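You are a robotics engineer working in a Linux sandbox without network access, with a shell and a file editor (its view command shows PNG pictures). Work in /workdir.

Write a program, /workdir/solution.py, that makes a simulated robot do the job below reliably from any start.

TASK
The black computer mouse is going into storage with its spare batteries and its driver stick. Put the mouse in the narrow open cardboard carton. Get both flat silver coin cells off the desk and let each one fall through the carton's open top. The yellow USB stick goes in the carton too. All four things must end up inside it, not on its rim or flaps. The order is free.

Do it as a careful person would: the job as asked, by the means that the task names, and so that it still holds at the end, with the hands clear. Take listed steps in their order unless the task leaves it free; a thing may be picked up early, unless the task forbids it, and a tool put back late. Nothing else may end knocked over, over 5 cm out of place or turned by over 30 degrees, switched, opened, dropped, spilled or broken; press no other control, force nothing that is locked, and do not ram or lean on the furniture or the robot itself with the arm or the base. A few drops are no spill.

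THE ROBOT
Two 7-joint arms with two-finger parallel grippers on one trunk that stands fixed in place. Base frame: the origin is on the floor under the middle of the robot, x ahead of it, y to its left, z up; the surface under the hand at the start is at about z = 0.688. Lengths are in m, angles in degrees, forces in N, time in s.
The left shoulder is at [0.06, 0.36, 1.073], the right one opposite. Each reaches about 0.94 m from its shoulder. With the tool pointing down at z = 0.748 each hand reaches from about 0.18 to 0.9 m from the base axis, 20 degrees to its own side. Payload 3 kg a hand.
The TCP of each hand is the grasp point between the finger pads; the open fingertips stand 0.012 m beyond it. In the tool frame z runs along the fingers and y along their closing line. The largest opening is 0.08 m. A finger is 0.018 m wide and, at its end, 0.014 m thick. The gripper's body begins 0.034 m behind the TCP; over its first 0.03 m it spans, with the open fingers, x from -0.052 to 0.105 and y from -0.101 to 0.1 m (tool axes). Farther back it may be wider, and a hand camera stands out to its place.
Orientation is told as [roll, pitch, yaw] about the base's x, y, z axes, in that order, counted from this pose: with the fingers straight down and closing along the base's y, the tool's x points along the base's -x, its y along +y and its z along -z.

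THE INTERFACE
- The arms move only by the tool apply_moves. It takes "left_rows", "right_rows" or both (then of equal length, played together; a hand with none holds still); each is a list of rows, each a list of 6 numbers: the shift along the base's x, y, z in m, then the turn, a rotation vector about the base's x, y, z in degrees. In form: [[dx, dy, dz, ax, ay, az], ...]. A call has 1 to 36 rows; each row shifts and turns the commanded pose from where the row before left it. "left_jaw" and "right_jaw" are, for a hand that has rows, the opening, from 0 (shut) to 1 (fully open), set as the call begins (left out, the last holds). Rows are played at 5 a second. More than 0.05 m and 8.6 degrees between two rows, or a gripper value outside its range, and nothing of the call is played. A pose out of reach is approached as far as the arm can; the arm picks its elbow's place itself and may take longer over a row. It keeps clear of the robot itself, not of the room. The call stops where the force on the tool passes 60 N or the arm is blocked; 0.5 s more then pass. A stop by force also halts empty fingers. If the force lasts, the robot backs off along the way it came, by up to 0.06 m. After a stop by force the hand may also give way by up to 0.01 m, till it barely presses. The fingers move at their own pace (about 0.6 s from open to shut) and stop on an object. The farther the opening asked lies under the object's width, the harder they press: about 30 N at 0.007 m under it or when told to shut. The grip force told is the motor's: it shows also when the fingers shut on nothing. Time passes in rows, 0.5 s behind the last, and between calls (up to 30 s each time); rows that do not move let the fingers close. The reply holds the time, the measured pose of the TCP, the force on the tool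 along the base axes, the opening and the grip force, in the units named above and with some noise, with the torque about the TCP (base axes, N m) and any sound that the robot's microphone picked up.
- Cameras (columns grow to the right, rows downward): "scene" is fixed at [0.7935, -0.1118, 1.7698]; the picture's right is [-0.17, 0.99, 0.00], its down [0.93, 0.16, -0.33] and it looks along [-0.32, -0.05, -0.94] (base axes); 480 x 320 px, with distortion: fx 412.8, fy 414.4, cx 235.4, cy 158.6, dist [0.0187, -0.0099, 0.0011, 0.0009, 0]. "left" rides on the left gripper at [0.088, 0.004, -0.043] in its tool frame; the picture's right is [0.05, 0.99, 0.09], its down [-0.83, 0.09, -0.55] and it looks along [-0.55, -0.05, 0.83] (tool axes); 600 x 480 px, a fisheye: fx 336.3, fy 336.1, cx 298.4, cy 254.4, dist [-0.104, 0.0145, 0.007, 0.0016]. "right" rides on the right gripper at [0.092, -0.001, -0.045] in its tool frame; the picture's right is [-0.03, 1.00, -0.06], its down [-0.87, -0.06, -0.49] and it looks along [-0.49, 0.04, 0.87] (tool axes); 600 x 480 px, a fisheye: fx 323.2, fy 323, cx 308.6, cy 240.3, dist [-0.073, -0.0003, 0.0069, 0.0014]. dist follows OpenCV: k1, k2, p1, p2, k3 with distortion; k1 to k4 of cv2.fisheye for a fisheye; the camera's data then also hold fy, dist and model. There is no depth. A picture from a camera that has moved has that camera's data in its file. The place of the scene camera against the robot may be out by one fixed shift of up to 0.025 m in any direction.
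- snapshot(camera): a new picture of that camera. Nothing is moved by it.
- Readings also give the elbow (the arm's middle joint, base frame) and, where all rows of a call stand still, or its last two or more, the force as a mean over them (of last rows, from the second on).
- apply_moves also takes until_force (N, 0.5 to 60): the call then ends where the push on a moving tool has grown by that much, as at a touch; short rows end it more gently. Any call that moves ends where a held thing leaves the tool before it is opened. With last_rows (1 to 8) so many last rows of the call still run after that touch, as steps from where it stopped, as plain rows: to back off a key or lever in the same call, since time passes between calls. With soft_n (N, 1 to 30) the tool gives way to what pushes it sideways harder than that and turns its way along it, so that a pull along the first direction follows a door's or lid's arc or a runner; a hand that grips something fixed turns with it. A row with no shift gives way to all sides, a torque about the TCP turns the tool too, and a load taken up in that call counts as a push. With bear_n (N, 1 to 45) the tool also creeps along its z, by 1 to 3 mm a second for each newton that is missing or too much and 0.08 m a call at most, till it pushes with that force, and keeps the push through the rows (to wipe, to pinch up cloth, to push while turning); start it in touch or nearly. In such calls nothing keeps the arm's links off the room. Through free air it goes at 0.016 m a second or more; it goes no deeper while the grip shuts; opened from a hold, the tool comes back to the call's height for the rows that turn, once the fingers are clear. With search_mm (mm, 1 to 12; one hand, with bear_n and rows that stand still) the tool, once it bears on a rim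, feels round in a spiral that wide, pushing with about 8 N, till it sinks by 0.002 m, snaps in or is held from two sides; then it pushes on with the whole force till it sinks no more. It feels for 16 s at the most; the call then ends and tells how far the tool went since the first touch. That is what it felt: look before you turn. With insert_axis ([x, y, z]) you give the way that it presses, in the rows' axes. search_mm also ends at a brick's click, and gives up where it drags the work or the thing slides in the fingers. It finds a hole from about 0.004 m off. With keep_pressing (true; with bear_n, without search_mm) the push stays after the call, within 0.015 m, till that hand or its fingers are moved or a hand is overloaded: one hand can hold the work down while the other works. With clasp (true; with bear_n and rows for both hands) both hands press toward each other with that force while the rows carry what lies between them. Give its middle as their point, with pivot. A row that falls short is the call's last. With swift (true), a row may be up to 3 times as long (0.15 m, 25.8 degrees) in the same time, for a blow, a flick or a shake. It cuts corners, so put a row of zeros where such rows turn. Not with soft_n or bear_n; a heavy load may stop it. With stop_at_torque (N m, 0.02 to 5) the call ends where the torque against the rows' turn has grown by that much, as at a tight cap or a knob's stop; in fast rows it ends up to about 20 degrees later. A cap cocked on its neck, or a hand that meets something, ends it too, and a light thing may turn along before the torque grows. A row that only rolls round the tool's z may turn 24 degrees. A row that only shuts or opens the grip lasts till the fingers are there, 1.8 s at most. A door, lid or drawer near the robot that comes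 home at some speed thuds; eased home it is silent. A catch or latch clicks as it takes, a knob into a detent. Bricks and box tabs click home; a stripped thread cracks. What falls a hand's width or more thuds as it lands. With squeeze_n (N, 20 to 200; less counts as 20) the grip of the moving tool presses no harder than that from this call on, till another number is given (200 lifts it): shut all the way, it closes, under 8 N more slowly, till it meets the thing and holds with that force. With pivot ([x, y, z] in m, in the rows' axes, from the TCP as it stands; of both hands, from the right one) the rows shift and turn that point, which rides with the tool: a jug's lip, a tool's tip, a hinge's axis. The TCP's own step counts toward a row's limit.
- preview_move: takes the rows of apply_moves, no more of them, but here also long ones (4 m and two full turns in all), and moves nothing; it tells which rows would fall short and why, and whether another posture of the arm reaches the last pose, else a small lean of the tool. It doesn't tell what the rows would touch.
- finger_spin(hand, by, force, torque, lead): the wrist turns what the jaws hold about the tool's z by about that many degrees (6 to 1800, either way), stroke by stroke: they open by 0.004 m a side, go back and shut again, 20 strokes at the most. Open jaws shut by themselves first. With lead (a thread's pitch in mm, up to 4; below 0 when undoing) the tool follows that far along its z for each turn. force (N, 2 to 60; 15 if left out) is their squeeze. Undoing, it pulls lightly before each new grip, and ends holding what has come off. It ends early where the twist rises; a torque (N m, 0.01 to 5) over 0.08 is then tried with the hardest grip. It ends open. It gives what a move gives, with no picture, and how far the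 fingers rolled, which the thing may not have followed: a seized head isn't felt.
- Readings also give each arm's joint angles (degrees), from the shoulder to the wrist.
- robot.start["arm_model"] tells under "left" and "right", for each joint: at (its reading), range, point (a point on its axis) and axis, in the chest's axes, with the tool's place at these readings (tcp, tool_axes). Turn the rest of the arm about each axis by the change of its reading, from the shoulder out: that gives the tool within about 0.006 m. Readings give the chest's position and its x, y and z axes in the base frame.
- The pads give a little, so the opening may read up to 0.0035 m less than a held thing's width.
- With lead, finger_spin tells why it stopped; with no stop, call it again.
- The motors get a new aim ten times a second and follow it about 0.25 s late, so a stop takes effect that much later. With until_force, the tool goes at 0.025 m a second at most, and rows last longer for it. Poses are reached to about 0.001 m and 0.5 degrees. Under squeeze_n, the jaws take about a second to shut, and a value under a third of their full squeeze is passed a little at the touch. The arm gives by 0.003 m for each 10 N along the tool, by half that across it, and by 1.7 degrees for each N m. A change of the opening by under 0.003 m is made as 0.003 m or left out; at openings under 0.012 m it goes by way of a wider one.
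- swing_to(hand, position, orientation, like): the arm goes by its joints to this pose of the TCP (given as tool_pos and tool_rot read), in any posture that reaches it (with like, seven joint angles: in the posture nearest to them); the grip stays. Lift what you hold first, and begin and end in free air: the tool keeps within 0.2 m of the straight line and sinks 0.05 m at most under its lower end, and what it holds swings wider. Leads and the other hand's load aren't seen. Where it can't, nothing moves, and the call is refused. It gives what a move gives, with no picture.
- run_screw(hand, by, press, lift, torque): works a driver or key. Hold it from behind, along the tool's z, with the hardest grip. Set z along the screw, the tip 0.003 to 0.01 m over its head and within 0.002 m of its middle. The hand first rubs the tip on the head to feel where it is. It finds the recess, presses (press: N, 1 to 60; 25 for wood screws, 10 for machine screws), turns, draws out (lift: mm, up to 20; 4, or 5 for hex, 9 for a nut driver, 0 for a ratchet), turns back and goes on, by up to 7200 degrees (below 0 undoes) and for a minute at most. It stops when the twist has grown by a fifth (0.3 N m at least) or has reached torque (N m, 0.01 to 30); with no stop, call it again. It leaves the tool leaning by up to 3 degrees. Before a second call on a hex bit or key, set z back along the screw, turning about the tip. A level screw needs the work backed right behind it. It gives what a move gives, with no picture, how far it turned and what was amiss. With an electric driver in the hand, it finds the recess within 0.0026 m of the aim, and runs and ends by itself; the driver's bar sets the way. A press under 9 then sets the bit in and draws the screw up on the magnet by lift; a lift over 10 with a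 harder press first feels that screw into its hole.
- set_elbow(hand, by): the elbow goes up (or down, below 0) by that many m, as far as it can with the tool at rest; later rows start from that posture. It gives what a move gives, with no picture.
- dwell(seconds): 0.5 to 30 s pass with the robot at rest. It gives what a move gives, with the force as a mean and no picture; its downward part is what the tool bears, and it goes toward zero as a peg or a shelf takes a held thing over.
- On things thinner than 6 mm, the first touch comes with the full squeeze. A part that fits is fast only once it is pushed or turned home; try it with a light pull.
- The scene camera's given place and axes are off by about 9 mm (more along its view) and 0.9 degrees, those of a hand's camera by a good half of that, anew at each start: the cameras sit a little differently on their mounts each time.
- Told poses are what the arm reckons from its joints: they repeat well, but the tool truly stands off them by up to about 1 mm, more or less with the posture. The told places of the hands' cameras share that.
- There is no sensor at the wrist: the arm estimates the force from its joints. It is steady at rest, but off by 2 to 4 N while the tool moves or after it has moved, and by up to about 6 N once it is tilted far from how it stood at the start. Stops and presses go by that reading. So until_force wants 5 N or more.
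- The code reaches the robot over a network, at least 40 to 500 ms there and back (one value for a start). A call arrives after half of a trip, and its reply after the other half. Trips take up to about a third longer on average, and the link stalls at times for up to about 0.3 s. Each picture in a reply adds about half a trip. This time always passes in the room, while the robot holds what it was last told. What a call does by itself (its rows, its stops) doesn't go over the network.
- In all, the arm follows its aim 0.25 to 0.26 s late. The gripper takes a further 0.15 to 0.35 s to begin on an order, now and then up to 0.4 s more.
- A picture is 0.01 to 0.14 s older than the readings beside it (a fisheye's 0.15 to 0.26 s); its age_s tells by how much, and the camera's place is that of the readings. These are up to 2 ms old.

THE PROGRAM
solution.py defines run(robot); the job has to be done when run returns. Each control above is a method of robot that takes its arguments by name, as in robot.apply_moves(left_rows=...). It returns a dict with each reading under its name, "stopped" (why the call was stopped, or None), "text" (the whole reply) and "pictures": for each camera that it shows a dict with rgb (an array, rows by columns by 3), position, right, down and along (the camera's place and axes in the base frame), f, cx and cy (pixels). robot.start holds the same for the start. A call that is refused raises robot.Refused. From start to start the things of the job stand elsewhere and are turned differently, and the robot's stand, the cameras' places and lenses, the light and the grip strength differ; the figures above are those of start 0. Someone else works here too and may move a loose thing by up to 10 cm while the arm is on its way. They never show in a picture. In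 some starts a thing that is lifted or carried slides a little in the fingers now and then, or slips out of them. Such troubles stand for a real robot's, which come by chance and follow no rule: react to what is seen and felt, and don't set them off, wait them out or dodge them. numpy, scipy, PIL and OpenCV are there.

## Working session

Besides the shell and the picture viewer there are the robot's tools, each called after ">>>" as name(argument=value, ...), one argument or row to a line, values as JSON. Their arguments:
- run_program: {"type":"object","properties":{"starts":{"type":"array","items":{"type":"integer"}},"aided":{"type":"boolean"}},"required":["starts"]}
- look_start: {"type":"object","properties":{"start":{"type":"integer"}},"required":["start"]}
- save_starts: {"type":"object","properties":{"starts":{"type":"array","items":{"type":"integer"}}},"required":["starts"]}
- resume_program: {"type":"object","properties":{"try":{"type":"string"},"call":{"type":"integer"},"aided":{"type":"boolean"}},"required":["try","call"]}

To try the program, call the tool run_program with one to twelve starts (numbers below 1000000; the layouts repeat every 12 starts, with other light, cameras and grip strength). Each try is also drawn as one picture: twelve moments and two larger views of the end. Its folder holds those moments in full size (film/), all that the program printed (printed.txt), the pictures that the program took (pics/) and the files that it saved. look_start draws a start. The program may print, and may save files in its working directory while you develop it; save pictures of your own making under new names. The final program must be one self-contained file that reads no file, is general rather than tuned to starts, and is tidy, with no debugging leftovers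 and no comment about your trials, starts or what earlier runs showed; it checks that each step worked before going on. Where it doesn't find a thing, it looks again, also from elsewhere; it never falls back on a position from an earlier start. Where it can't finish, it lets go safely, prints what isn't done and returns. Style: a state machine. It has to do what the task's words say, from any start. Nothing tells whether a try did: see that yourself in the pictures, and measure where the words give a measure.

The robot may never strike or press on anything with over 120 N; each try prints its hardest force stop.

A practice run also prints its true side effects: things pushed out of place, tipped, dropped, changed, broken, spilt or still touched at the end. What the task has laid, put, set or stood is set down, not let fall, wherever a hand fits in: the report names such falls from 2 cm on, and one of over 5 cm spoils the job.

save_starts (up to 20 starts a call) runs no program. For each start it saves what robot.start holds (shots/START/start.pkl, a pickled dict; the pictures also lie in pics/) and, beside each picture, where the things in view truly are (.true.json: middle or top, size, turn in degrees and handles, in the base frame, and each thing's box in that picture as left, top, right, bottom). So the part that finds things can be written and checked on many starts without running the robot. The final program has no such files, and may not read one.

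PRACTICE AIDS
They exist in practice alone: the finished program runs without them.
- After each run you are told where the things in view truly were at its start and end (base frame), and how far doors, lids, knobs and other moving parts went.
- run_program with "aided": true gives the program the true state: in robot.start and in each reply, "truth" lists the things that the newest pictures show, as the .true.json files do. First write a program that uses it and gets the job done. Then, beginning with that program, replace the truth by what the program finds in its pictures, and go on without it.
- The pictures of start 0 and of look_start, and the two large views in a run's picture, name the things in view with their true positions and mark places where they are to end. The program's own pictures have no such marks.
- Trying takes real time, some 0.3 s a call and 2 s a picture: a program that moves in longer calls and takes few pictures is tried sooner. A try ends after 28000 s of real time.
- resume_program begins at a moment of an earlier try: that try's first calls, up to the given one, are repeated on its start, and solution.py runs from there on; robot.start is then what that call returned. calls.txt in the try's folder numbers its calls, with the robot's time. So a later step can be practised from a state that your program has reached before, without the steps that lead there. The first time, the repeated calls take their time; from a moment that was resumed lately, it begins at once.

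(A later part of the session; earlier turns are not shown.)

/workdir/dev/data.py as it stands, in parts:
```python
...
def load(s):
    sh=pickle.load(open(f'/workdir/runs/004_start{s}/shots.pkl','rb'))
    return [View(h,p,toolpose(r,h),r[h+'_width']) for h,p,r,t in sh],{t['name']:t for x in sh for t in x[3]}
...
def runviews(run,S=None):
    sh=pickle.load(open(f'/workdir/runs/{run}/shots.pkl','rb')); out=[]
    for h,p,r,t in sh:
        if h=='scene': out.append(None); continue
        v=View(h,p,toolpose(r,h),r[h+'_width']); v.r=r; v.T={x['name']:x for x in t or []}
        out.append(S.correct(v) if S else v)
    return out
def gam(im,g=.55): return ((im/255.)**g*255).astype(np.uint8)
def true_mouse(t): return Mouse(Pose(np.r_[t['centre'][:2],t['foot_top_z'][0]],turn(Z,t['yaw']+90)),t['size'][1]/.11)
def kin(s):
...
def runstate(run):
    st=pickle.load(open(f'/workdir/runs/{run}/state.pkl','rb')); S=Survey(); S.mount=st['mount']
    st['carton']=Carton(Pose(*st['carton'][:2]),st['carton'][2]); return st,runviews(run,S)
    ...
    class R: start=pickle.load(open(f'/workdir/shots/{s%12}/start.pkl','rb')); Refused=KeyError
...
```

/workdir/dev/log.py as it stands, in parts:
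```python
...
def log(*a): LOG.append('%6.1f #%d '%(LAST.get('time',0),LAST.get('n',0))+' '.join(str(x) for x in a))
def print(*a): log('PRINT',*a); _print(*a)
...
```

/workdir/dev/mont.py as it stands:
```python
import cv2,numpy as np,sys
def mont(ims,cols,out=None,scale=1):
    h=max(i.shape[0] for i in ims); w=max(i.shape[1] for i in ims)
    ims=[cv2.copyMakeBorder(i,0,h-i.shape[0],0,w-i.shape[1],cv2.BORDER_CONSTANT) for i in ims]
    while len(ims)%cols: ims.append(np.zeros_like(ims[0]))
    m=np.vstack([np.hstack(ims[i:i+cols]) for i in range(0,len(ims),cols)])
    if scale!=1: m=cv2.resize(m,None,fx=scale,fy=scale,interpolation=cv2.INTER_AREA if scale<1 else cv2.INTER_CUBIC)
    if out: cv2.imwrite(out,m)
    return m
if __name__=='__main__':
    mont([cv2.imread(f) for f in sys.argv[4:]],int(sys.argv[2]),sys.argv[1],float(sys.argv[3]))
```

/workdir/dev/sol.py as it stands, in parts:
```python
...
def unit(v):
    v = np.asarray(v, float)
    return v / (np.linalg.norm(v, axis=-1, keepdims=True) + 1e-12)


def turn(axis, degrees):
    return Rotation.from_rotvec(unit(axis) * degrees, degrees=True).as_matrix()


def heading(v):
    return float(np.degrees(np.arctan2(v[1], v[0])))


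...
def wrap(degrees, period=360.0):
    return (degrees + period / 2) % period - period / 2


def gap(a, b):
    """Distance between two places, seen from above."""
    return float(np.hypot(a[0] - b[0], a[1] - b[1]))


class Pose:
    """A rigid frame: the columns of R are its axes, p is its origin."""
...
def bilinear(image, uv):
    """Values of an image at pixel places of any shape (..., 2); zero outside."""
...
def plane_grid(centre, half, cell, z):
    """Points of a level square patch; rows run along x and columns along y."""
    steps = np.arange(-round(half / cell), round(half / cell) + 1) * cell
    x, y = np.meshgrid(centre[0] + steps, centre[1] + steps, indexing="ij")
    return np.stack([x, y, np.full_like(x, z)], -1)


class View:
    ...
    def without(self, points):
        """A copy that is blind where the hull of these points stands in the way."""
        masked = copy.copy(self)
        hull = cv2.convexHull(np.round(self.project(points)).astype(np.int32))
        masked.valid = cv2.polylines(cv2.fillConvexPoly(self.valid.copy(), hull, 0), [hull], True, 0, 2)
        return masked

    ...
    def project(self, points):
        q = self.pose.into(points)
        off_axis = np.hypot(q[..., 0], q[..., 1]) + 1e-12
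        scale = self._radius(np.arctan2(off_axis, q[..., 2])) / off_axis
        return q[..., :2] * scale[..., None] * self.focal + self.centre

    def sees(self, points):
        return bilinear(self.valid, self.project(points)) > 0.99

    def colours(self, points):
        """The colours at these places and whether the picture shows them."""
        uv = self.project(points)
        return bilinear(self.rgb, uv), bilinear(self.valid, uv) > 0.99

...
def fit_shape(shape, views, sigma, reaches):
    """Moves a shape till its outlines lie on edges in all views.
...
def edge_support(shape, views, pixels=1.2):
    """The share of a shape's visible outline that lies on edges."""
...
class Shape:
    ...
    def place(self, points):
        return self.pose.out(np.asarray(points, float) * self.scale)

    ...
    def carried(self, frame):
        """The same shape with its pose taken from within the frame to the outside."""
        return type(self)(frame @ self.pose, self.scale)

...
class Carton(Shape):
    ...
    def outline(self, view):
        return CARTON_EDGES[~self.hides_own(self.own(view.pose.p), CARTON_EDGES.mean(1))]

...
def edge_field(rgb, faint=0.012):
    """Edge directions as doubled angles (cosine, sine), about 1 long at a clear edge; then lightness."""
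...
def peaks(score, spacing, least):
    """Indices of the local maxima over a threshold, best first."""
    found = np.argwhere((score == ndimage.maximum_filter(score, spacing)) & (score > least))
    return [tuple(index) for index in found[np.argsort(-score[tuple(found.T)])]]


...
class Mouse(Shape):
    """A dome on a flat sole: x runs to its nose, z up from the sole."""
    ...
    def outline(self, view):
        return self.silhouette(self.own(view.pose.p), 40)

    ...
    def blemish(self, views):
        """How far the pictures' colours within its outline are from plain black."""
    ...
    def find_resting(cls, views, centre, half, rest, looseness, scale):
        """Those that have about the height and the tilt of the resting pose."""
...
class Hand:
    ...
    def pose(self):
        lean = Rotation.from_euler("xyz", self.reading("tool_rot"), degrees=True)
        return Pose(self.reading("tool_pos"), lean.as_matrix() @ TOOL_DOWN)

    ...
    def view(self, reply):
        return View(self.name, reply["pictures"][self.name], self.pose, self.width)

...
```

View /tmp/a.png

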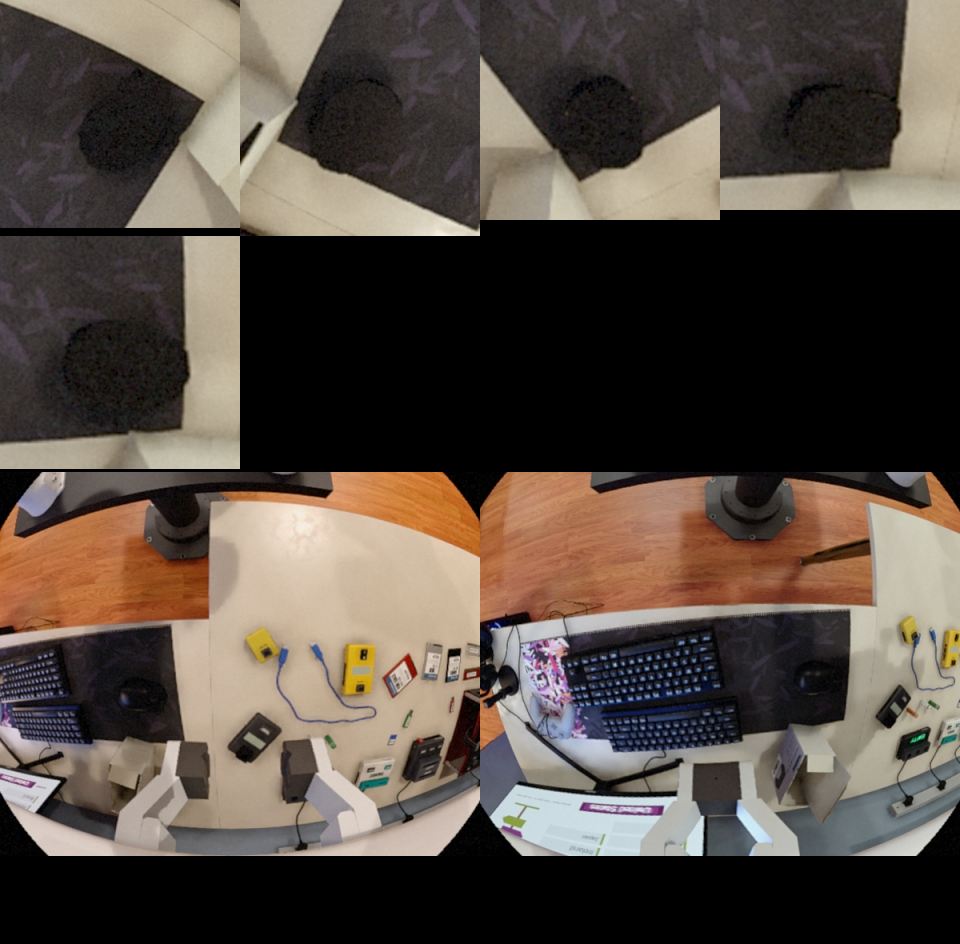

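```bash
cd /workdir && cat dev/t2.py; ls runs; python3 - <<'E'
import sys; sys.path.insert(0,'dev')
from data import *
st,V=runstate('020_start7')
for k in (124,125,126,127,128,135,139,142,143):
    v=V[k]; m=true_mouse(v.T['mouse']); 
    if not v.sees(m.pose.p): continue
    pcs=m.place(m.outline(v)); uv=v.project(pcs); n=unit(uv[:,1]-uv[:,0])[:,::-1]*[1,-1]; c=uv.mean(1)
    prof=bilinear(v.rgb.mean(2).astype(np.float32),c[:,None]+np.arange(-6,7)[:,None]*n[:,None])
    print(k,np.round(np.linalg.norm(v.pose.p-m.pose.p),2),np.round(np.median(prof,0)),round(edge_support(m,[v]),2),round(m.blemish([v]),2),np.round(v.white), 'noise',np.round(np.median(np.abs(np.diff(prof[:,9:],axis=1))),1))
E
```

```text
from data import *
import re
from multiprocessing import Pool
def job(a):
    run,n=a
    st,V=runstate(run); c=st['carton']; desk=st['desk']
    L=open(f'/workdir/runs/{run}/log.txt').read().split('\n')
    n0=max(int(l.split()[1][1:]) for l in L if '== do_' in l and int(l.split()[1][1:])<n)
    views=[v.without(c.points) for v in V if n0<v.r['n']<=n]
    T=[v.T['mouse'] for v in views if 'mouse' in v.T]
    if not T: return f'{run} {n} no truth'
    t=T[-1]; far=len(views)>5
    out=f"{run} {n} nv{len(views)} tilt{t['tilt']}"
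    for rest,loose in Mouse.RESTS:
        f=list(Mouse.find_resting(views,*(Mouse.SEARCH_AREA if far else (t['centre'],.2)),Pose(desk*Z+c.scale*rest.p,rest.R),loose,c.scale))
        tr=[(s,m) for m,s in f if gap(m.pose.p,t['centre'])<.03]; fa=[s for m,s in f if gap(m.pose.p,t['centre'])>=.03]
        if tr:
            s,m=max(tr,key=lambda x:x[0]); out+=" | %.2f %s y%d t%d"%(s,np.round((m.place([0,0,.0185])-t['centre'])*1e3).astype(int).tolist(),wrap(heading(m.pose.R[:,0])-t['yaw']-90,180),np.degrees(np.arccos(m.pose.R[2,2])))
        else: out+=' | -'
        out+=' f%.2f'%max(fa,default=0)
    return out.replace(', ',',')
jobs=[]
for run in sys.argv[1:]:
    jobs+=[(run,int(l.split()[1][1:])) for l in open(f'/workdir/runs/{run}/log.txt') if "> find ('mouse'" in l]
with Pool(4) as p:
    for o in p.imap(job,jobs): print(o)
002_start0
003_start0
004_start0
004_start1
004_start10
004_start11
004_start2
004_start3
004_start4
004_start5
004_start6
004_start7
004_start8
004_start9
017_start1
017_start10
017_start11
017_start2
017_start5
017_start7
018_start14
018_start3
018_start4
018_start6
018_start8
018_start9
019_start24
019_start25
019_start26
019_start27
019_start28
019_start29
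019_start30
019_start31
019_start32
019_start33
019_start34
019_start35
020_start27
020_start28
020_start29
020_start7
124 0.44 [3. 3. 3. 3. 3. 4. 5. 5. 6. 5. 6. 6. 7.] 0.44 0.11 [166. 164. 150.] noise 0.6
125 0.49 [3. 3. 3. 3. 4. 4. 5. 5. 5. 5. 5. 6. 5.] 0.33 0.11 [170. 162. 147.] noise 0.6
126 0.55 [3. 3. 3. 3. 3. 4. 4. 5. 5. 5. 6. 6. 6.] 0.46 0.12 [146. 142. 130.] noise 0.7
127 0.55 [2. 2. 2. 2. 2. 3. 4. 5. 5. 6. 6. 6. 6.] 0.56 0.1 [170. 168. 151.] noise 0.7
128 0.48 [3. 2. 2. 2. 3. 4. 5. 5. 5. 5. 5. 5. 6.] 0.4 0.11 [174. 170. 156.] noise 0.7
135 0.61 [3. 3. 3. 3. 4. 4. 5. 6. 6. 7. 7. 6. 7.] 0.55 0.1 [195. 169. 144.] noise 0.7
139 0.62 [2. 3. 2. 2. 3. 3. 4. 5. 6. 6. 6. 6. 6.] 0.54 0.1 [171. 167. 154.] noise 0.7
142 0.41 [8. 7. 5. 5. 5. 6. 6. 7. 6. 6. 7. 7. 7.] 0.46 0.15 [174. 150. 125.] noise 0.8
143 0.4 [ 7.  6.  6.  7.  8. 10. 10. 11. 11. 11. 12. 12. 12.] 0.52 0.13 [178. 158. 143.] noise 0.7
```

```bash
cd /workdir/dev && cp -r src src_v4 && cat > t9.py <<'E'
# benchmark of mouse finds with variants: python3 t9.py variant_file [quick]
from data import *
import sol,re
from multiprocessing import Pool
if sys.argv[1]!='-': exec(open(sys.argv[1]).read(),sol.__dict__)
def cases(runs):
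    jobs=[]
    for run in runs:
        L=open(f'/workdir/runs/{run}/log.txt').read().split('\n')
        jobs.append((run,[(max([int(l.split()[1][1:]) for l in L if '== do_' in l and int(l.split()[1][1:])<n]),n) for n in sorted({int(l.split()[1][1:]) for l in L if "> find ('mouse'" in l})]))
    return jobs
def job(a):
    run,ns=a; outs=[]
    st,V=runstate(run); c=st['carton']; desk=st['desk']
    for n0,n in ns:
        views=[v.without(c.points) for v in V if n0<v.r['n']<=n]
        T=[v.T['mouse'] for v in views if 'mouse' in v.T]
        if not T: continue
        t=T[-1]; far=len(views)>5
        out=f"{run[2:].replace('start','')} {n} {'far ' if far else 'near'} t{t['tilt']}"
        for rest,loose in Mouse.RESTS[:2] if t['tilt']>90 or FULL else Mouse.RESTS[:1]:
            f=list(Mouse.find_resting(views,*(Mouse.SEARCH_AREA if far else (t['centre'],.2)),Pose(desk*Z+c.scale*rest.p,rest.R),loose,c.scale))
            tr=[(s,m) for m,s in f if gap(m.pose.p,t['centre'])<.03]; fa=[s for m,s in f if gap(m.pose.p,t['centre'])>=.03]
            if tr:
                s,m=max(tr,key=lambda x:x[0]); out+=" | %.2f %s y%d"%(s,np.round((m.place([0,0,.0185])-t['centre'])*1e3).astype(int).tolist(),wrap(heading(m.pose.R[:,0])-t['yaw']-(90 if t['tilt']<90 else -90)))
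            else: out+=' | -'
            out+=' f%.2f'%max(fa,default=0)
        outs.append(out.replace(', ',','))
    return '\n'.join(outs)
FULL=len(sys.argv)>2
if FULL: jobs=cases([os.path.basename(r) for p in sys.argv[2:] for r in sorted(glob.glob('/workdir/runs/'+p))])
else: jobs=[('020_start7',[(425,448),(467,490),(515,564)]),('020_start27',[(248,269),(308,330),(396,418),(418,465)]),('020_start29',[(336,358),(417,439)]),('019_start28',cases(['019_start28'])[0][1][1:4]),('020_start28',cases(['020_start28'])[0][1][-3:])]
with Pool(2) as p:
    for o in p.imap(job,jobs): print(o)
E
time python3 t9.py -
```

```text
0_7 448 near t0 | 0.65 [-1,1,1] y0 f0.38
0_7 490 near t0 | - f0.47
0_7 564 far  t0 | 0.32 [9,0,2] y-18 f0.44
0_27 269 near t0 | 0.68 [0,-2,0] y0 f0.35
0_27 330 near t171 | 0.34 [3,-9,5] y-175 f0.42 | 0.63 [0,-1,4] y1 f0.36
0_27 418 near t169 | 0.38 [1,8,5] y177 f0.47 | 0.47 [1,-1,-1] y0 f0.39
0_27 465 far  t169 | 0.35 [-3,6,5] y-178 f0.39 | 0.52 [0,-1,0] y0 f0.32
0_29 358 near t169 | 0.37 [10,-3,3] y-12 f0.44 | 0.69 [-1,1,4] y0 f0.36
0_29 439 near t169 | 0.41 [10,18,3] y47 f0.54 | 0.67 [0,-1,2] y0 f0.42
9_28 231 near t0 | 0.64 [1,0,0] y0 f0.39
9_28 293 near t169 | 0.36 [8,-8,4] y-179 f0.46 | 0.61 [-1,1,3] y0 f0.39
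9_28 343 far  t169 | 0.36 [-2,-16,4] y-164 f0.49 | 0.52 [1,2,3] y-2 f0.45
0_28 331 near t169 | 0.36 [3,-3,4] y-179 f0.49 | 0.59 [0,1,3] y0 f0.35
0_28 395 near t169 | 0.39 [5,11,4] y18 f0.43 | 0.65 [0,0,1] y1 f0.36
0_28 414 near t169 | 0.37 [5,12,4] y19 f0.40 | 0.65 [0,0,2] y0 f0.36
real	0m51.515s
user	1m31.157s
sys	0m2.627s
```

```bash
cd /workdir/dev && ls src_v4 t9.py && cat > va.py <<'E'
def find_edges(view, pieces, reach, plain_inside):
    t = np.linspace(0.08, 0.92, 9)[None, :, None]
    uv = view.project(pieces[:, :1] * (1 - t) + pieces[:, 1:] * t)
    normal = unit(uv[:, -1] - uv[:, 0])[:, ::-1] * [1, -1]
    offsets = np.arange(-reach - 2 - 3 * plain_inside, reach + 2.1, 0.5)
    probe = uv[:, :, None] + offsets[:, None] * normal[:, None, None]
    if plain_inside:
        if not hasattr(view,'lifted'): view.lifted=lift(view.rgb)
    profile = np.sqrt(bilinear(view.lifted if plain_inside else view.rgb, probe) + np.float32(10))
    steps = profile[:, :, 3:] - profile[:, :, :-3]
    slope = np.linalg.norm(steps.mean(1), axis=2)
    clutter = 0.6 * steps.var(1).sum(2)[:, 1:-1]
    before, here, after = slope[:, :-2], slope[:, 1:-1], slope[:, 2:]
    if plain_inside:
        clutter[:, 5:] += np.maximum.accumulate(here ** 2, axis=1)[:, :-5]
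    at = offsets[1:-4] + 0.75
    strength = here ** 2 / (here ** 2 + 0.2 ** 2 + clutter) * ((here >= before) & (here > after))
    if plain_inside and SIGNED: strength*=(steps.mean(1).sum(2)[:,1:-1]>0)
    best = (strength * here ** 0.3 * np.exp(-0.5 * (at / (0.7 * reach)) ** 2)).argmax(1)
    before, here, after, strength = (a[np.arange(len(best)), best] for a in (before, here, after, strength))
    offset = at[best] + np.clip(0.25 * (after - before) / (2 * here - before - after + 1e-9), -0.5, 0.5)
    seen = bilinear(view.valid, uv).min(1) > 0.99
    return uv[:, 4] + offset[:, None] * normal, normal, offset, strength * seen
SIGNED=False
def lift(rgb):
    grey=cv2.GaussianBlur(rgb.mean(2,dtype=np.float32),(0,0),1.2)[...,None]
    detail=np.clip((grey-8)/24,0,1)
    return grey+detail*(rgb-grey)+25*(1-np.exp(-grey/8))
E
time python3 t9.py va.py; sed 's/SIGNED=False/SIGNED=True/' va.py > vb.py; python3 t9.py vb.py
```

```text
t9.py

src_v4:
00_head.py
05_body.py
10_camera.py
20_carton.py
28_find.py
30_room.py
40_hand.py
45_place.py
50_job.py
0_7 448 near t0 | 0.63 [-1,1,1] y0 f0.40
0_7 490 near t0 | - f0.43
0_7 564 far  t0 | 0.45 [1,2,2] y-1 f0.44
0_27 269 near t0 | 0.68 [0,-2,0] y0 f0.37
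0_27 330 near t171 | 0.32 [4,-7,5] y177 f0.38 | 0.66 [0,-2,4] y1 f0.31
0_27 418 near t169 | 0.37 [2,8,5] y177 f0.43 | 0.48 [2,-1,-2] y0 f0.32
0_27 465 far  t169 | 0.29 [-4,5,5] y0 f0.35 | 0.54 [0,0,0] y0 f0.28
0_29 358 near t169 | 0.36 [9,-2,3] y-12 f0.41 | 0.65 [-1,1,3] y0 f0.32
0_29 439 near t169 | 0.35 [11,18,4] y47 f0.52 | 0.61 [0,-1,3] y0 f0.40
9_28 231 near t0 | 0.64 [1,0,0] y0 f0.38
9_28 293 near t169 | 0.36 [8,-9,4] y179 f0.42 | 0.65 [0,1,3] y0 f0.39
9_28 343 far  t169 | 0.39 [-2,-16,4] y-164 f0.52 | 0.54 [2,0,2] y-3 f0.43
0_28 331 near t169 | 0.33 [4,0,4] y177 f0.46 | 0.60 [1,1,2] y0 f0.32
0_28 395 near t169 | 0.36 [4,12,4] y19 f0.39 | 0.66 [0,0,1] y1 f0.32
0_28 414 near t169 | 0.35 [2,12,4] y18 f0.37 | 0.67 [0,0,1] y0 f0.35
0_7 448 near t0 | 0.62 [-1,1,1] y0 f0.29
0_7 490 near t0 | - f0.33
0_7 564 far  t0 | 0.36 [1,2,2] y-1 f0.41
0_27 269 near t0 | 0.65 [0,-2,0] y0 f0.29
0_27 330 near t171 | 0.16 [3,-7,5] y-178 f0.31 | 0.28 [0,-1,-1] y2 f0.26
0_27 418 near t169 | 0.33 [2,8,5] y177 f0.32 | 0.41 [2,-2,-1] y1 f0.23
0_27 465 far  t169 | 0.21 [7,5,5] y7 f0.31 | 0.29 [1,-1,-1] y0 f0.24
0_29 358 near t169 | 0.08 [6,5,4] y-10 f0.34 | 0.11 [0,-1,0] y0 f0.23
0_29 439 near t169 | 0.30 [13,18,4] y47 f0.52 | 0.53 [0,0,0] y0 f0.40
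9_28 231 near t0 | 0.62 [1,0,0] y0 f0.28
9_28 293 near t169 | 0.08 [10,4,4] y5 f0.35 | 0.07 [0,5,0] y3 f0.30
9_28 343 far  t169 | 0.06 [7,-18,4] y0 f0.45 | 0.05 [0,2,0] y0 f0.37
0_28 331 near t169 | 0.15 [3,0,4] y176 f0.36 | 0.26 [0,0,0] y0 f0.22
0_28 395 near t169 | 0.28 [6,11,4] y18 f0.33 | 0.45 [0,1,1] y1 f0.21
0_28 414 near t169 | 0.25 [2,11,4] y20 f0.31 | 0.46 [0,1,0] y0 f0.23
real	0m48.033s
user	1m28.032s
sys	0m2.660s
```

```bash
cd /workdir/dev && cat > t10.py <<'E'
from data import *
import sol
exec(open('va.py').read(),sol.__dict__)
ims=[]
for run,a,b in (('020_start7',467,490),('020_start7',490,513),('020_start27',396,418)):
    st,V=runstate(run); c=st['carton']
    W=[v.without(c.points) for v in V if a<v.r['n']<=b]
    t=[v.T['mouse'] for v in W if 'mouse' in v.T][-1]
    m=true_mouse(t)
    if t['tilt']>90:
        r=Mouse.RESTS[1][0]; m=max(Mouse.find_resting(W,t['centre'],.1,Pose(st['desk']*Z+c.scale*r.p,r.R),.3,c.scale),key=lambda x:x[1])[0]
    if a==490: print([np.round(v.pose.p,2) for v in W]); continue
    for v in W:
        uv=v.project(m.place(m.outline(v))); ctr=uv.reshape(-1,2).mean(0); lo=(ctr-56).astype(int)
        g=cv2.GaussianBlur(v.rgb.mean(2,dtype=np.float32),(0,0),1.2); im=np.clip(70*np.log((g+1)/2),0,255).astype(np.uint8)[lo[1]:lo[1]+112,lo[0]:lo[0]+112]
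        im=cv2.cvtColor(cv2.resize(im,None,fx=2.5,fy=2.5,interpolation=cv2.INTER_CUBIC),cv2.COLOR_GRAY2BGR)
        e,n,off,s=sol.find_edges(v,m.place(m.outline(v)),3,True)
        for p,o,k in zip(uv.mean(1)+6*n,off,s): cv2.circle(im,tuple(((p-lo+.5)*2.5).astype(int)),2,(0,int(255*k*(abs(o)<1.7)),int(255-255*k*(abs(o)<1.7))),-1)
        ims.append(im); print(round(sol.edge_support(m,[v]),2),round(m.blemish([v]),2),end='; ')
mont(ims,5,'/tmp/a.png',.9)
E
python3 t10.py
```

```text
0.45 0.11; 0.3 0.11; 0.42 0.12; 0.54 0.1; 0.45 0.11; [array([0.67, 0.42, 1.2 ]), array([0.82, 0.26, 1.26]), array([0.69, 0.11, 1.28]), array([0.53, 0.21, 1.26]), array([0.67, 0.25, 1.24])]
0.55 0.17; 0.51 0.13; 0.59 0.13; 0.54 0.11; 0.64 0.14; 
```

View /tmp/a.png

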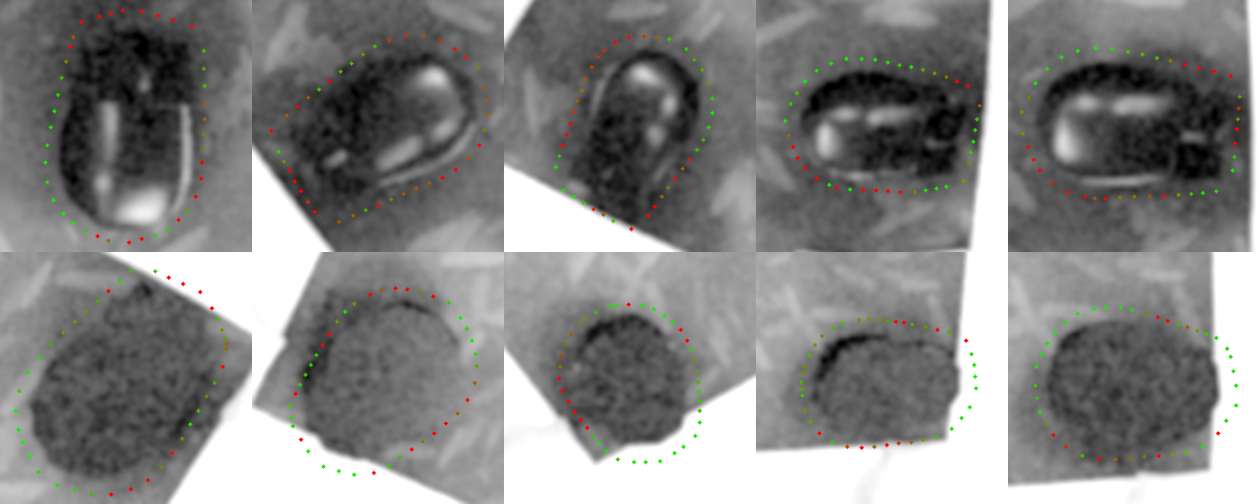

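```bash
cd /workdir/dev && cat > t11.py <<'E'
from data import *
def tone(rgb):
    g=np.log(cv2.GaussianBlur(rgb.mean(2),(0,0),1.2)+.006)
    return g
def change(new,old,grid):
    tot=0;n=1e-3
    for v in new:
        o=min(old,key=lambda o:np.linalg.norm(unit(o.pose.p-grid.mean((0,1)))-unit(v.pose.p-grid.mean((0,1)))))
        (a,sa),(b,sb)=v.colours(grid),o.colours(grid); s=cv2.erode((sa&sb).astype(np.uint8),np.ones((7,7),np.uint8))
        a,b=tone(a/v.white),tone(b/o.white)
        k=np.ones((5,5),np.uint8)
        d=np.maximum(a-cv2.dilate(b,k),cv2.erode(b,k)-a)
        tot=tot+s*np.clip(d/.3,0,1); n=n+s
    return tot/np.maximum(n,2)
ims=[]
for run,a,b in (('020_start7',467,490),('020_start7',515,564),('020_start27',396,418),('020_start27',418,465),('019_start28',270,293),('019_start28',293,343)):
    st,V=runstate(run); c=st['carton']
    W=[v.without(c.points) for v in V if a<v.r['n']<=b][:8]; O=[v.without(c.points) for v in V[2:10]]
    t=[v.T['mouse'] for v in W if 'mouse' in v.T][-1]
    grid=plane_grid((.65,0.05),.5,.0025,st['desk']+.008)
    d=change(W,O,grid).astype(np.float32); s=cv2.GaussianBlur(d,(0,0),9)
    print(run,len(W),t['centre'],[(np.round(grid[i][:2],3).tolist(),round(float(s[i]),2)) for i in peaks(s,20,.1)[:4]])
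    ims.append(cv2.cvtColor((d*255).astype(np.uint8),cv2.COLOR_GRAY2BGR))
mont(ims[0::2]+ims[1::2],3,'/tmp/a.png',.8)
E
python3 t11.py
```

```text
020_start7 5 [0.664, 0.031, 0.797] [([0.655, 0.058], 0.96), ([0.278, 0.058], 0.95), ([0.368, -0.255], 0.94), ([0.295, -0.208], 0.93)]
020_start7 8 [0.664, 0.031, 0.797] [([0.668, 0.058], 0.89), ([0.75, -0.09], 0.65), ([1.15, -0.057], 0.59), ([0.838, 0.082], 0.56)]
020_start27 5 [0.576, 0.394, 0.801] [([0.588, 0.395], 0.98), ([0.518, -0.33], 0.97), ([1.1, 0.075], 0.9), ([0.285, 0.192], 0.81)]
020_start27 8 [0.576, 0.394, 0.801] [([0.588, 0.392], 0.98), ([0.52, -0.33], 0.92), ([1.15, -0.027], 0.4), ([0.785, 0.278], 0.39)]
019_start28 5 [0.663, 0.03, 0.812] [([0.638, 0.105], 0.99), ([0.372, 0.21], 0.91), ([0.992, 0.032], 0.9), ([0.15, -0.172], 0.88)]
019_start28 8 [0.663, 0.03, 0.812] [([0.658, 0.06], 0.86), ([1.0, 0.092], 0.7), ([0.885, -0.088], 0.56), ([0.522, -0.002], 0.46)]
```

View /tmp/a.png

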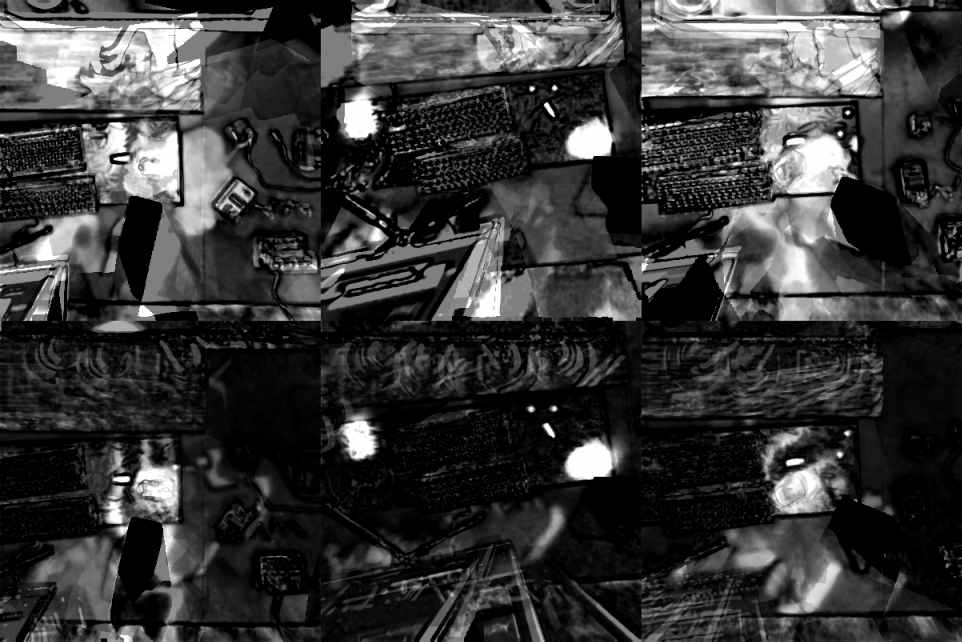

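```bash
cd /workdir/dev && grep -h "track\|refit" ../runs/020_start2[789]/log.txt | cut -c1-110 | awk '{$1="";print}' | head -50; cat > t12.py <<'E'
from data import *
from multiprocessing import Pool
def lifted(v,kind):
    w=copy.copy(v); rgb=v.rgb
    if kind==0: return v
    grey=cv2.GaussianBlur(rgb.mean(2,dtype=np.float32),(0,0),1.2 if kind<3 else 1.0)[...,None]
    if kind==1: w.rgb=grey+np.clip((grey-8)/24,0,1)*(rgb-grey)+25*(1-np.exp(-grey/8))
    if kind>=2: w.rgb=np.repeat((2.5*np.log((grey+1.5)/1.5)+3.2)**2-10,3,2)
    return w
def job(a):
    run,a,b=a; out=[]
    st,V=runstate(run); c=st['carton']
    W0=[v.without(c.points) for v in V if a<v.r['n']<=b]
    t=[v.T['mouse'] for v in W0 if 'mouse' in v.T][-1]
    for kind in (0,1,2):
        W=[lifted(v,kind) for v in W0]; res=[]
        for k,(r,lo) in enumerate(Mouse.RESTS[:2]):
            rest=Pose(st['desk']*Z+c.scale*r.p,r.R); sigma=[0.008,0.008,0.0005+0.008*lo,*[0.002+0.15*lo]*2,0.15,0.01]
            for yaw in range(0,360,30):
                m=fit_shape(Mouse(Pose(np.r_[t['centre'][:2],0]+[.008,.01,0],turn(Z,yaw))@rest,c.scale),W,sigma,(14,8,5,3,2))
                res.append((round(float(edge_support(m,W)),2),k==(t['tilt']>90),int(1e3*gap(m.place([0,0,.0185]),t['centre'])),int(wrap(heading(m.pose.R[:,0])-t['yaw']-(90 if t['tilt']<90 else -90)))))
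        res.sort(reverse=True); good=[r for r in res if r[1] and r[2]<7 and abs(r[3])<12]
        out.append(f'{run} {b} kind{kind} good {len(good)} {good[:1]} bad {[r for r in res if r not in good][:2]}')
    return '\n'.join(out)
with Pool(2) as p:
    for o in p.imap(job,[('020_start7',467,490),('020_start7',550,564),('020_start27',396,418),('020_start27',465,485)]): print(o)
E
time python3 t12.py
```

```text
 #280 track [ 0.5198 -0.3298 0.785 ] 13.2 0.71 0.18
 #283 track [ 0.5209 -0.3292 0.7849] 12.4 0.63 0.21
 #298 refit [0.5805 0.2465 0.9459] 45 [24. -0. 28.] 0.66 12
 #367 track [0.568 0.2349 0.8237] -69.9 0.61 0.19
 #370 track [0.5691 0.2352 0.8237] -70.0 0.63 0.19
 #386 refit [0.5803 0.2693 0.9141] 131 [31. 0. 4.] 0.59 12
 #262 track [ 0.5653 -0.5657 0.7949] 8.2 0.65 0.17
 #265 track [ 0.5648 -0.5653 0.7944] 8.9 0.54 0.18
 #280 refit [0.6205 0.0434 0.9587] 45 [24. 1. 26.] 0.72 1
 #342 track [0.6243 0.0294 0.8354] -66.6 0.73 0.15
 #345 track [0.6243 0.0291 0.8346] -66.5 0.75 0.26
 #362 refit [0.6135 0.0763 0.9283] 132 [23. -0. 1.] 0.58 12
 #426 track [0.5649 0.1832 0.8345] 150.7 0.69 0.12
 #429 track [0.5644 0.1831 0.8341] 150.1 0.66 0.11
 #444 refit [0.6175 0.0651 0.9204] 135 [36. -1. 2.] 0.59 12
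 #454 refit [0.5898 0.1219 1.0813] 132 [56. 0. 21.] 0.73 1
 #462 refit [0.7836 0.2295 1.1031] 83 [59. -1. 28.] 0.81 1
 #467 refit [0.7857 0.228 1.1075] 81 [59. -0. 32.] 0.78 1
 #308 track [ 0.6682 -0.5606 0.7259] 13.8 0.64 0.14
 #311 track [ 0.6685 -0.5599 0.7259] 13.3 0.56 0.16
 #326 refit [ 0.6635 -0.0293 0.8868] 49 [20. 0. 28.] 0.71 1
 #387 track [ 0.6849 -0.0349 0.764 ] -66.6 0.68 0.06
 #390 track [ 0.6852 -0.0348 0.7639] -67.6 0.64 0.12
 #407 refit [ 0.6567 -0.0154 0.9328] 141 [26. 1. 5.] 0.66 12
 #470 track [0.601 0.1084 0.7609] 127.3 0.72 0.09
 #473 track [0.602 0.1085 0.7609] 128.6 0.7 0.1
 #488 refit [ 0.6547 -0.0097 0.9283] 135 [25. 0. 1.] 0.66 1
 #498 refit [0.6311 0.0416 0.9962] 134 [51. 0. 20.] 0.79 1
 #505 refit [0.7337 0.1262 0.9986] 85 [61. -0. 27.] 0.85 1
 #510 refit [0.7351 0.1303 1.008 ] 93 [62. -0. 28.] 0.81 1
020_start7 490 kind0 good 0 [] bad [(0.42, True, 18, 3), (0.39, True, 23, 172)]
020_start7 490 kind1 good 0 [] bad [(0.37, True, 19, 5), (0.36, False, 13, 164)]
020_start7 490 kind2 good 0 [] bad [(0.38, True, 19, 10), (0.38, True, 16, 3)]
020_start7 564 kind0 good 0 [] bad [(0.43, True, 10, 170), (0.43, False, 12, 11)]
020_start7 564 kind1 good 2 [(0.58, True, 2, 0)] bad [(0.41, False, 11, 15), (0.41, False, 11, 10)]
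020_start7 564 kind2 good 3 [(0.56, True, 2, -1)] bad [(0.45, False, 13, 17), (0.43, False, 12, 10)]
020_start27 418 kind0 good 1 [(0.53, True, 2, 0)] bad [(0.47, False, 8, -177), (0.44, True, 35, 79)]
020_start27 418 kind1 good 1 [(0.58, True, 2, 0)] bad [(0.46, False, 8, -175), (0.41, False, 7, 5)]
020_start27 418 kind2 good 1 [(0.59, True, 3, 1)] bad [(0.48, False, 7, -175), (0.44, True, 10, -37)]
020_start27 485 kind0 good 1 [(0.54, True, 1, 0)] bad [(0.46, False, 29, -69), (0.46, False, 29, -70)]
020_start27 485 kind1 good 1 [(0.6, True, 1, 0)] bad [(0.43, False, 11, 12), (0.42, False, 30, -71)]
020_start27 485 kind2 good 1 [(0.58, True, 1, 0)] bad [(0.45, False, 11, 13), (0.44, False, 28, -69)]
real	0m49.905s
user	1m24.714s
sys	0m2.375s
```

```bash
cd /workdir/dev && cat > t13.py <<'E'
from data import *
from multiprocessing import Pool
def lifted(v):
    w=copy.copy(v); rgb=v.rgb
    grey=cv2.GaussianBlur(rgb.mean(2,dtype=np.float32),(0,0),1.2)[...,None]
    w.rgb=grey+np.clip((grey-8)/24,0,1)*(rgb-grey)+25*(1-np.exp(-grey/8))
    return w
def sweep(views,spot,rest,scale,faint):
    shifts=plane_grid((0,0),.045,.003,0).reshape(-1,3); fields=[cv2.GaussianBlur(edge_field(v.rgb/v.white,faint)[...,:2],(0,0),.8)*v.valid[...,None] for v in views]
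    res=[]
    for yaw in range(0,360,10):
        m=Mouse(Pose(spot*[1,1,0],turn(Z,yaw))@rest,scale); score=0
        for v,f in zip(views,fields):
            pcs=m.place(m.outline(v)); t=unit(np.diff(v.project(pcs),axis=1)[:,0])
            score=score+(bilinear(f,v.project(pcs.mean(1)+shifts[:,None]))*np.c_[t[:,0]**2-t[:,1]**2,-2*t[:,0]*t[:,1]]).sum(2).mean(1)
        res.append((score.max()/len(views),m.carried(Pose(shifts[score.argmax()]))))
    return sorted(res,key=lambda x:-x[0])
def job(a):
    run,a,b=a; out=[]
    st,V=runstate(run); c=st['carton']
    W0=[v.without(c.points) for v in V if a<v.r['n']<=b]
    t=[v.T['mouse'] for v in W0 if 'mouse' in v.T][-1]
    W=[lifted(v) for v in W0]
    for faint in (.006,.012):
        res=[]; t0=time.time()
        for k,(r,lo) in enumerate(Mouse.RESTS[:2]):
            rest=Pose(st['desk']*Z+c.scale*r.p,r.R); sigma=[0.008,0.008,0.0005+0.008*lo,*[0.002+0.15*lo]*2,0.15,0.01]
            for s,m in sweep(W,np.array(t['centre'])+[.01,.02,0],rest,c.scale,faint)[:4]:
                m=fit_shape(m,W,sigma,(3,2))
                res.append((round(float(edge_support(m,W)),2),round(float(s),2),k==(t['tilt']>90),int(1e3*gap(m.place([0,0,.0185]),t['centre'])),int(wrap(heading(m.pose.R[:,0])-t['yaw']-(90 if t['tilt']<90 else -90)))))
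        res.sort(reverse=True); good=[r for r in res if r[2] and r[3]<7 and abs(r[4])<12]
        out.append(f'{run} {b} f{faint} good {len(good)} {good[:1]} bad {[r for r in res if r not in good][:1]} {time.time()-t0:.1f}')
    return '\n'.join(out)
with Pool(2) as p:
    for o in p.imap(job,[('020_start7',467,490),('020_start7',550,564),('020_start27',396,418),('020_start27',465,485),('020_start27',308,330),('020_start29',417,439),('019_start28',270,293),('020_start7',425,448)]): print(o)
E
time python3 t13.py
```

```text
020_start7 490 f0.006 good 2 [(0.44, 0.5, True, 0, 0)] bad [(0.37, 0.43, True, 4, -13)] 2.5
020_start7 490 f0.012 good 2 [(0.43, 0.44, True, 0, 0)] bad [(0.37, 0.38, True, 4, -13)] 2.6
020_start7 564 f0.006 good 2 [(0.59, 0.51, True, 2, 0)] bad [(0.41, 0.44, False, 12, 12)] 1.6
020_start7 564 f0.012 good 2 [(0.59, 0.48, True, 2, 0)] bad [(0.41, 0.39, False, 12, 12)] 1.6
020_start27 418 f0.006 good 3 [(0.59, 0.48, True, 1, 0)] bad [(0.46, 0.41, False, 8, -174)] 2.5
020_start27 418 f0.012 good 3 [(0.59, 0.44, True, 1, 0)] bad [(0.46, 0.38, False, 8, -174)] 2.4
020_start27 485 f0.006 good 4 [(0.6, 0.48, True, 0, -1)] bad [(0.4, 0.43, False, 8, 177)] 2.4
020_start27 485 f0.012 good 4 [(0.6, 0.44, True, 0, -1)] bad [(0.4, 0.38, False, 8, 177)] 2.4
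020_start27 330 f0.006 good 3 [(0.73, 0.46, True, 1, 2)] bad [(0.38, 0.38, False, 10, -9)] 2.3
020_start27 330 f0.012 good 3 [(0.72, 0.47, True, 1, 1)] bad [(0.43, 0.32, True, 4, 18)] 2.3
020_start29 439 f0.006 good 4 [(0.7, 0.54, True, 0, 0)] bad [(0.41, 0.35, False, 10, 16)] 2.7
020_start29 439 f0.012 good 4 [(0.7, 0.49, True, 0, 0)] bad [(0.41, 0.31, False, 10, 16)] 2.6
019_start28 293 f0.006 good 3 [(0.65, 0.52, True, 1, -1)] bad [(0.39, 0.41, False, 12, -163)] 2.2
019_start28 293 f0.012 good 3 [(0.65, 0.58, True, 0, -1)] bad [(0.38, 0.37, False, 13, -160)] 2.2
020_start7 448 f0.006 good 2 [(0.71, 0.53, True, 0, 0)] bad [(0.48, 0.49, True, 5, -174)] 2.6
020_start7 448 f0.012 good 2 [(0.71, 0.53, True, 0, 0)] bad [(0.48, 0.48, True, 5, -174)] 2.5
real	0m34.784s
user	1m0.742s
sys	0m4.739s
```

```bash
cd /workdir; python3 - <<'E'
import json,glob,numpy as np
for s in range(12):
    T={}
    for f in glob.glob(f'shots/{s}/pics/*.true.json')+glob.glob(f'shots/{s}/*.true.json'):
        d=json.load(open(f)); d=d if isinstance(d,list) else d.get('things',d)
        for t in d: T[t['name']]=t
    if s==0: print(sorted(T))
    print(s,[(n[:9],T[n].get('centre'),T[n].get('yaw')) for n in sorted(T) if any(k in n for k in('shelf','tray','monitor','pad carton'))])
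E
python3 dev/mont.py /tmp/a.png 2 1 runs/020_start28/film/04_155s.png runs/020_start28/film/11_806s.png
```

```text
['coin cell', 'front keyboard b key', 'front keyboard g key', 'front keyboard h key', 'front keyboard j key', 'front keyboard m key', 'front keyboard n key', 'front keyboard space key', 'front keyboard u key', 'front keyboard v key', 'front keyboard y key', 'monitor screen', 'mouse', 'old coin cell', 'open game pad carton', 'usb stick']
0 [('monitor s', [0.824, -0.46, 0.923], None), ('open game', [0.673, 0.11, 0.787], 178.0)]
1 [('monitor s', [0.811, -0.508, 0.971], None), ('open game', [0.602, 0.093, 0.829], 165.0)]
2 [('open game', [0.798, 0.316, 0.908], 127.0)]
3 [('open game', [0.69, 0.49, 0.892], 87.0)]
4 [('open game', [0.78, 0.244, 0.906], 67.0)]
5 [('open game', [0.732, 0.125, 0.828], 156.0)]
6 [('monitor s', [0.776, -0.282, 1.067], None), ('open game', [0.685, 0.287, 0.909], 54.0)]
7 [('open game', [0.867, -0.008, 0.883], -14.0)]
8 [('monitor s', [0.859, -0.494, 1.017], None), ('open game', [0.55, 0.141, 0.866], 65.0)]
9 [('monitor s', [0.831, -0.372, 0.933], None), ('open game', [0.75, 0.101, 0.796], -119.0)]
10 [('monitor s', [0.91, -0.337, 0.96], None), ('open game', [0.662, 0.202, 0.819], 155.0)]
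11 [('open game', [0.889, -0.015, 0.876], -5.0)]
```

View /tmp/a.png

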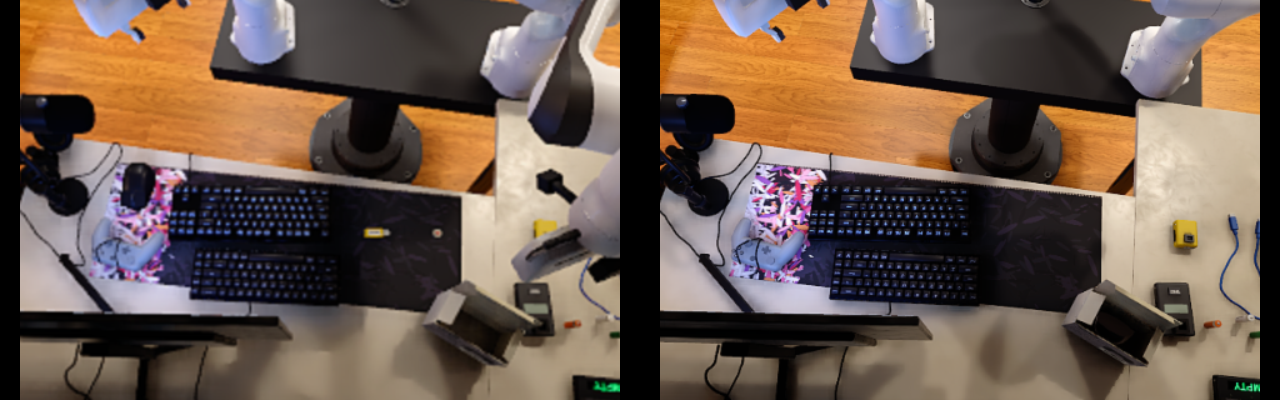

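```bash
cd /workdir/dev && cat > t14.py <<'E'
from data import *
names={}
for run in ['019_start%d'%k for k in range(24,36)]+['020_start28','020_start27','018_start3']:
    sh=pickle.load(open(f'/workdir/runs/{run}/shots.pkl','rb')); T={}
    for k,(h,p,r,t) in enumerate(sh):
        for x in t or []:
            T.setdefault(x['name'],(x,[]))[1].append(k)
    K=T['open game pad carton'][0]; s=K['size'][2]/.193; desk=K['foot_top_z'][0]
    hi=[(n,x['centre'],x.get('size'),x.get('yaw'),ks[:3]) for n,(x,ks) in T.items() if 'centre' in x and x['centre'][2]>desk+.25 and x['centre'][1]>0]
    kb=[T[n][0]['centre'] for n in ('front keyboard g key','front keyboard j key') if n in T]
    print(run[9:],round(s,2),desk,K['centre'][:2],kb[0][:2],round(heading(np.subtract(*kb)))-90,hi)
    for n in T: names[n]=names.get(n,0)+1
print([n for n in names if 'key' not in n])
E
python3 t14.py
```

```text
Traceback (most recent call last):
  File "/workdir/dev/t14.py", line 11, in <module>
    print(run[9:],round(s,2),desk,K['centre'][:2],kb[0][:2],round(heading(np.subtract(*kb)))-90,hi)
                                                  ~~^^^
IndexError: list index out of range
```

```bash
cd /workdir/dev && sed -i 's/,kb\[0\]\[:2\],round(heading(np.subtract(\*kb)))-90,hi/,hi/' t14.py && python3 t14.py | cut -c1-600; python3 - <<'E'
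from data import *
st,V=runstate('020_start28')
p=np.array([(.95,.5,1.2),(.95,.6,1.15),(1.0,.45,1.1)])
ks=[(k,int(v.sees(p).sum())) for k,v in enumerate(V) if v.sees(p).sum()>=2]; print(ks)
ks=[k for k,_ in sorted(ks,key=lambda x:-x[1])][:4]
if ks: mont([gam(V[k].rgb[:,:,::-1],.8) for k in ks],2,'/tmp/a.png',.8); print([(k,V[k].pose.p) for k in ks])
E
```

```text
24 1.0 0.691 [0.673, 0.11] [('parts tray', [0.953, 0.472, 1.133], [0.158, 0.198, 0.034], -94.0, [52, 53, 64])]
25 1.05 0.728 [0.602, 0.093] []
26 1.15 0.797 [0.798, 0.316] []
27 1.13 0.781 [0.69, 0.49] [('parts tray', [0.83, 0.882, 1.286], [0.178, 0.201, 0.039], -85.0, [97])]
28 1.16 0.791 [0.779, 0.244] []
29 1.05 0.727 [0.733, 0.125] [('parts tray', [0.927, 0.565, 1.189], [0.163, 0.192, 0.032], -84.0, [2, 60, 72])]
30 1.16 0.795 [0.685, 0.287] []
31 1.12 0.773 [0.866, -0.008] [('parts tray', [1.013, 0.701, 1.269], [0.162, 0.195, 0.035], -90.0, [54])]
32 1.11 0.759 [0.55, 0.141] []
33 1.0 0.698 [0.75, 0.102] []
34 1.04 0.72 [0.662, 0.202] []
35 1.11 0.767 [0.889, -0.015] []
28 1.16 0.791 [0.779, 0.244] [('parts tray', [0.973, 0.645, 1.306], [0.161, 0.205, 0.037], -90.0, [14, 15, 27])]
27 1.13 0.781 [0.69, 0.49] [('parts tray', [0.83, 0.882, 1.286], [0.178, 0.201, 0.039], -85.0, [14, 15])]
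3 1.13 0.781 [0.69, 0.49] [('parts tray', [0.83, 0.882, 1.286], [0.178, 0.201, 0.039], -85.0, [57])]
['mouse', 'open game pad carton', 'old coin cell', 'coin cell', 'usb stick', 'monitor screen', 'microphone gain knob', 'microphone', 'microphone light button', 'microphone mute button', 'monitor power button', 'tester remote', 'blue patch lead right plug', 'battery tester test button', 'battery tester', 'rechargeable battery', 'parts tray', 'card copier format button', 'memory card', 'card copier copy button', 'card copier', 'drive cloner test button', 'drive cloner power switch', 'solid state drive', 'drive cloner erase button', 'lead tester', 'lead tester power switch', 'patch lead', 'microp
[(1, 2), (5, 2), (13, 3), (15, 2), (17, 3), (21, 3), (22, 3), (26, 3), (27, 2), (30, 3), (32, 3), (33, 3), (38, 3), (39, 3), (45, 3), (46, 3), (50, 3), (51, 3), (56, 3), (57, 3), (61, 3), (62, 3), (70, 3), (71, 3), (87, 3), (88, 3), (104, 3), (105, 3), (111, 2), (113, 3), (115, 3), (116, 3)]
[(13, array([ 0.364 , -0.4763,  1.3024])), (17, array([ 0.3641, -0.4762,  1.3024])), (21, array([ 0.364 , -0.4761,  1.3024])), (22, array([ 0.364 , -0.4763,  1.3024]))]
```

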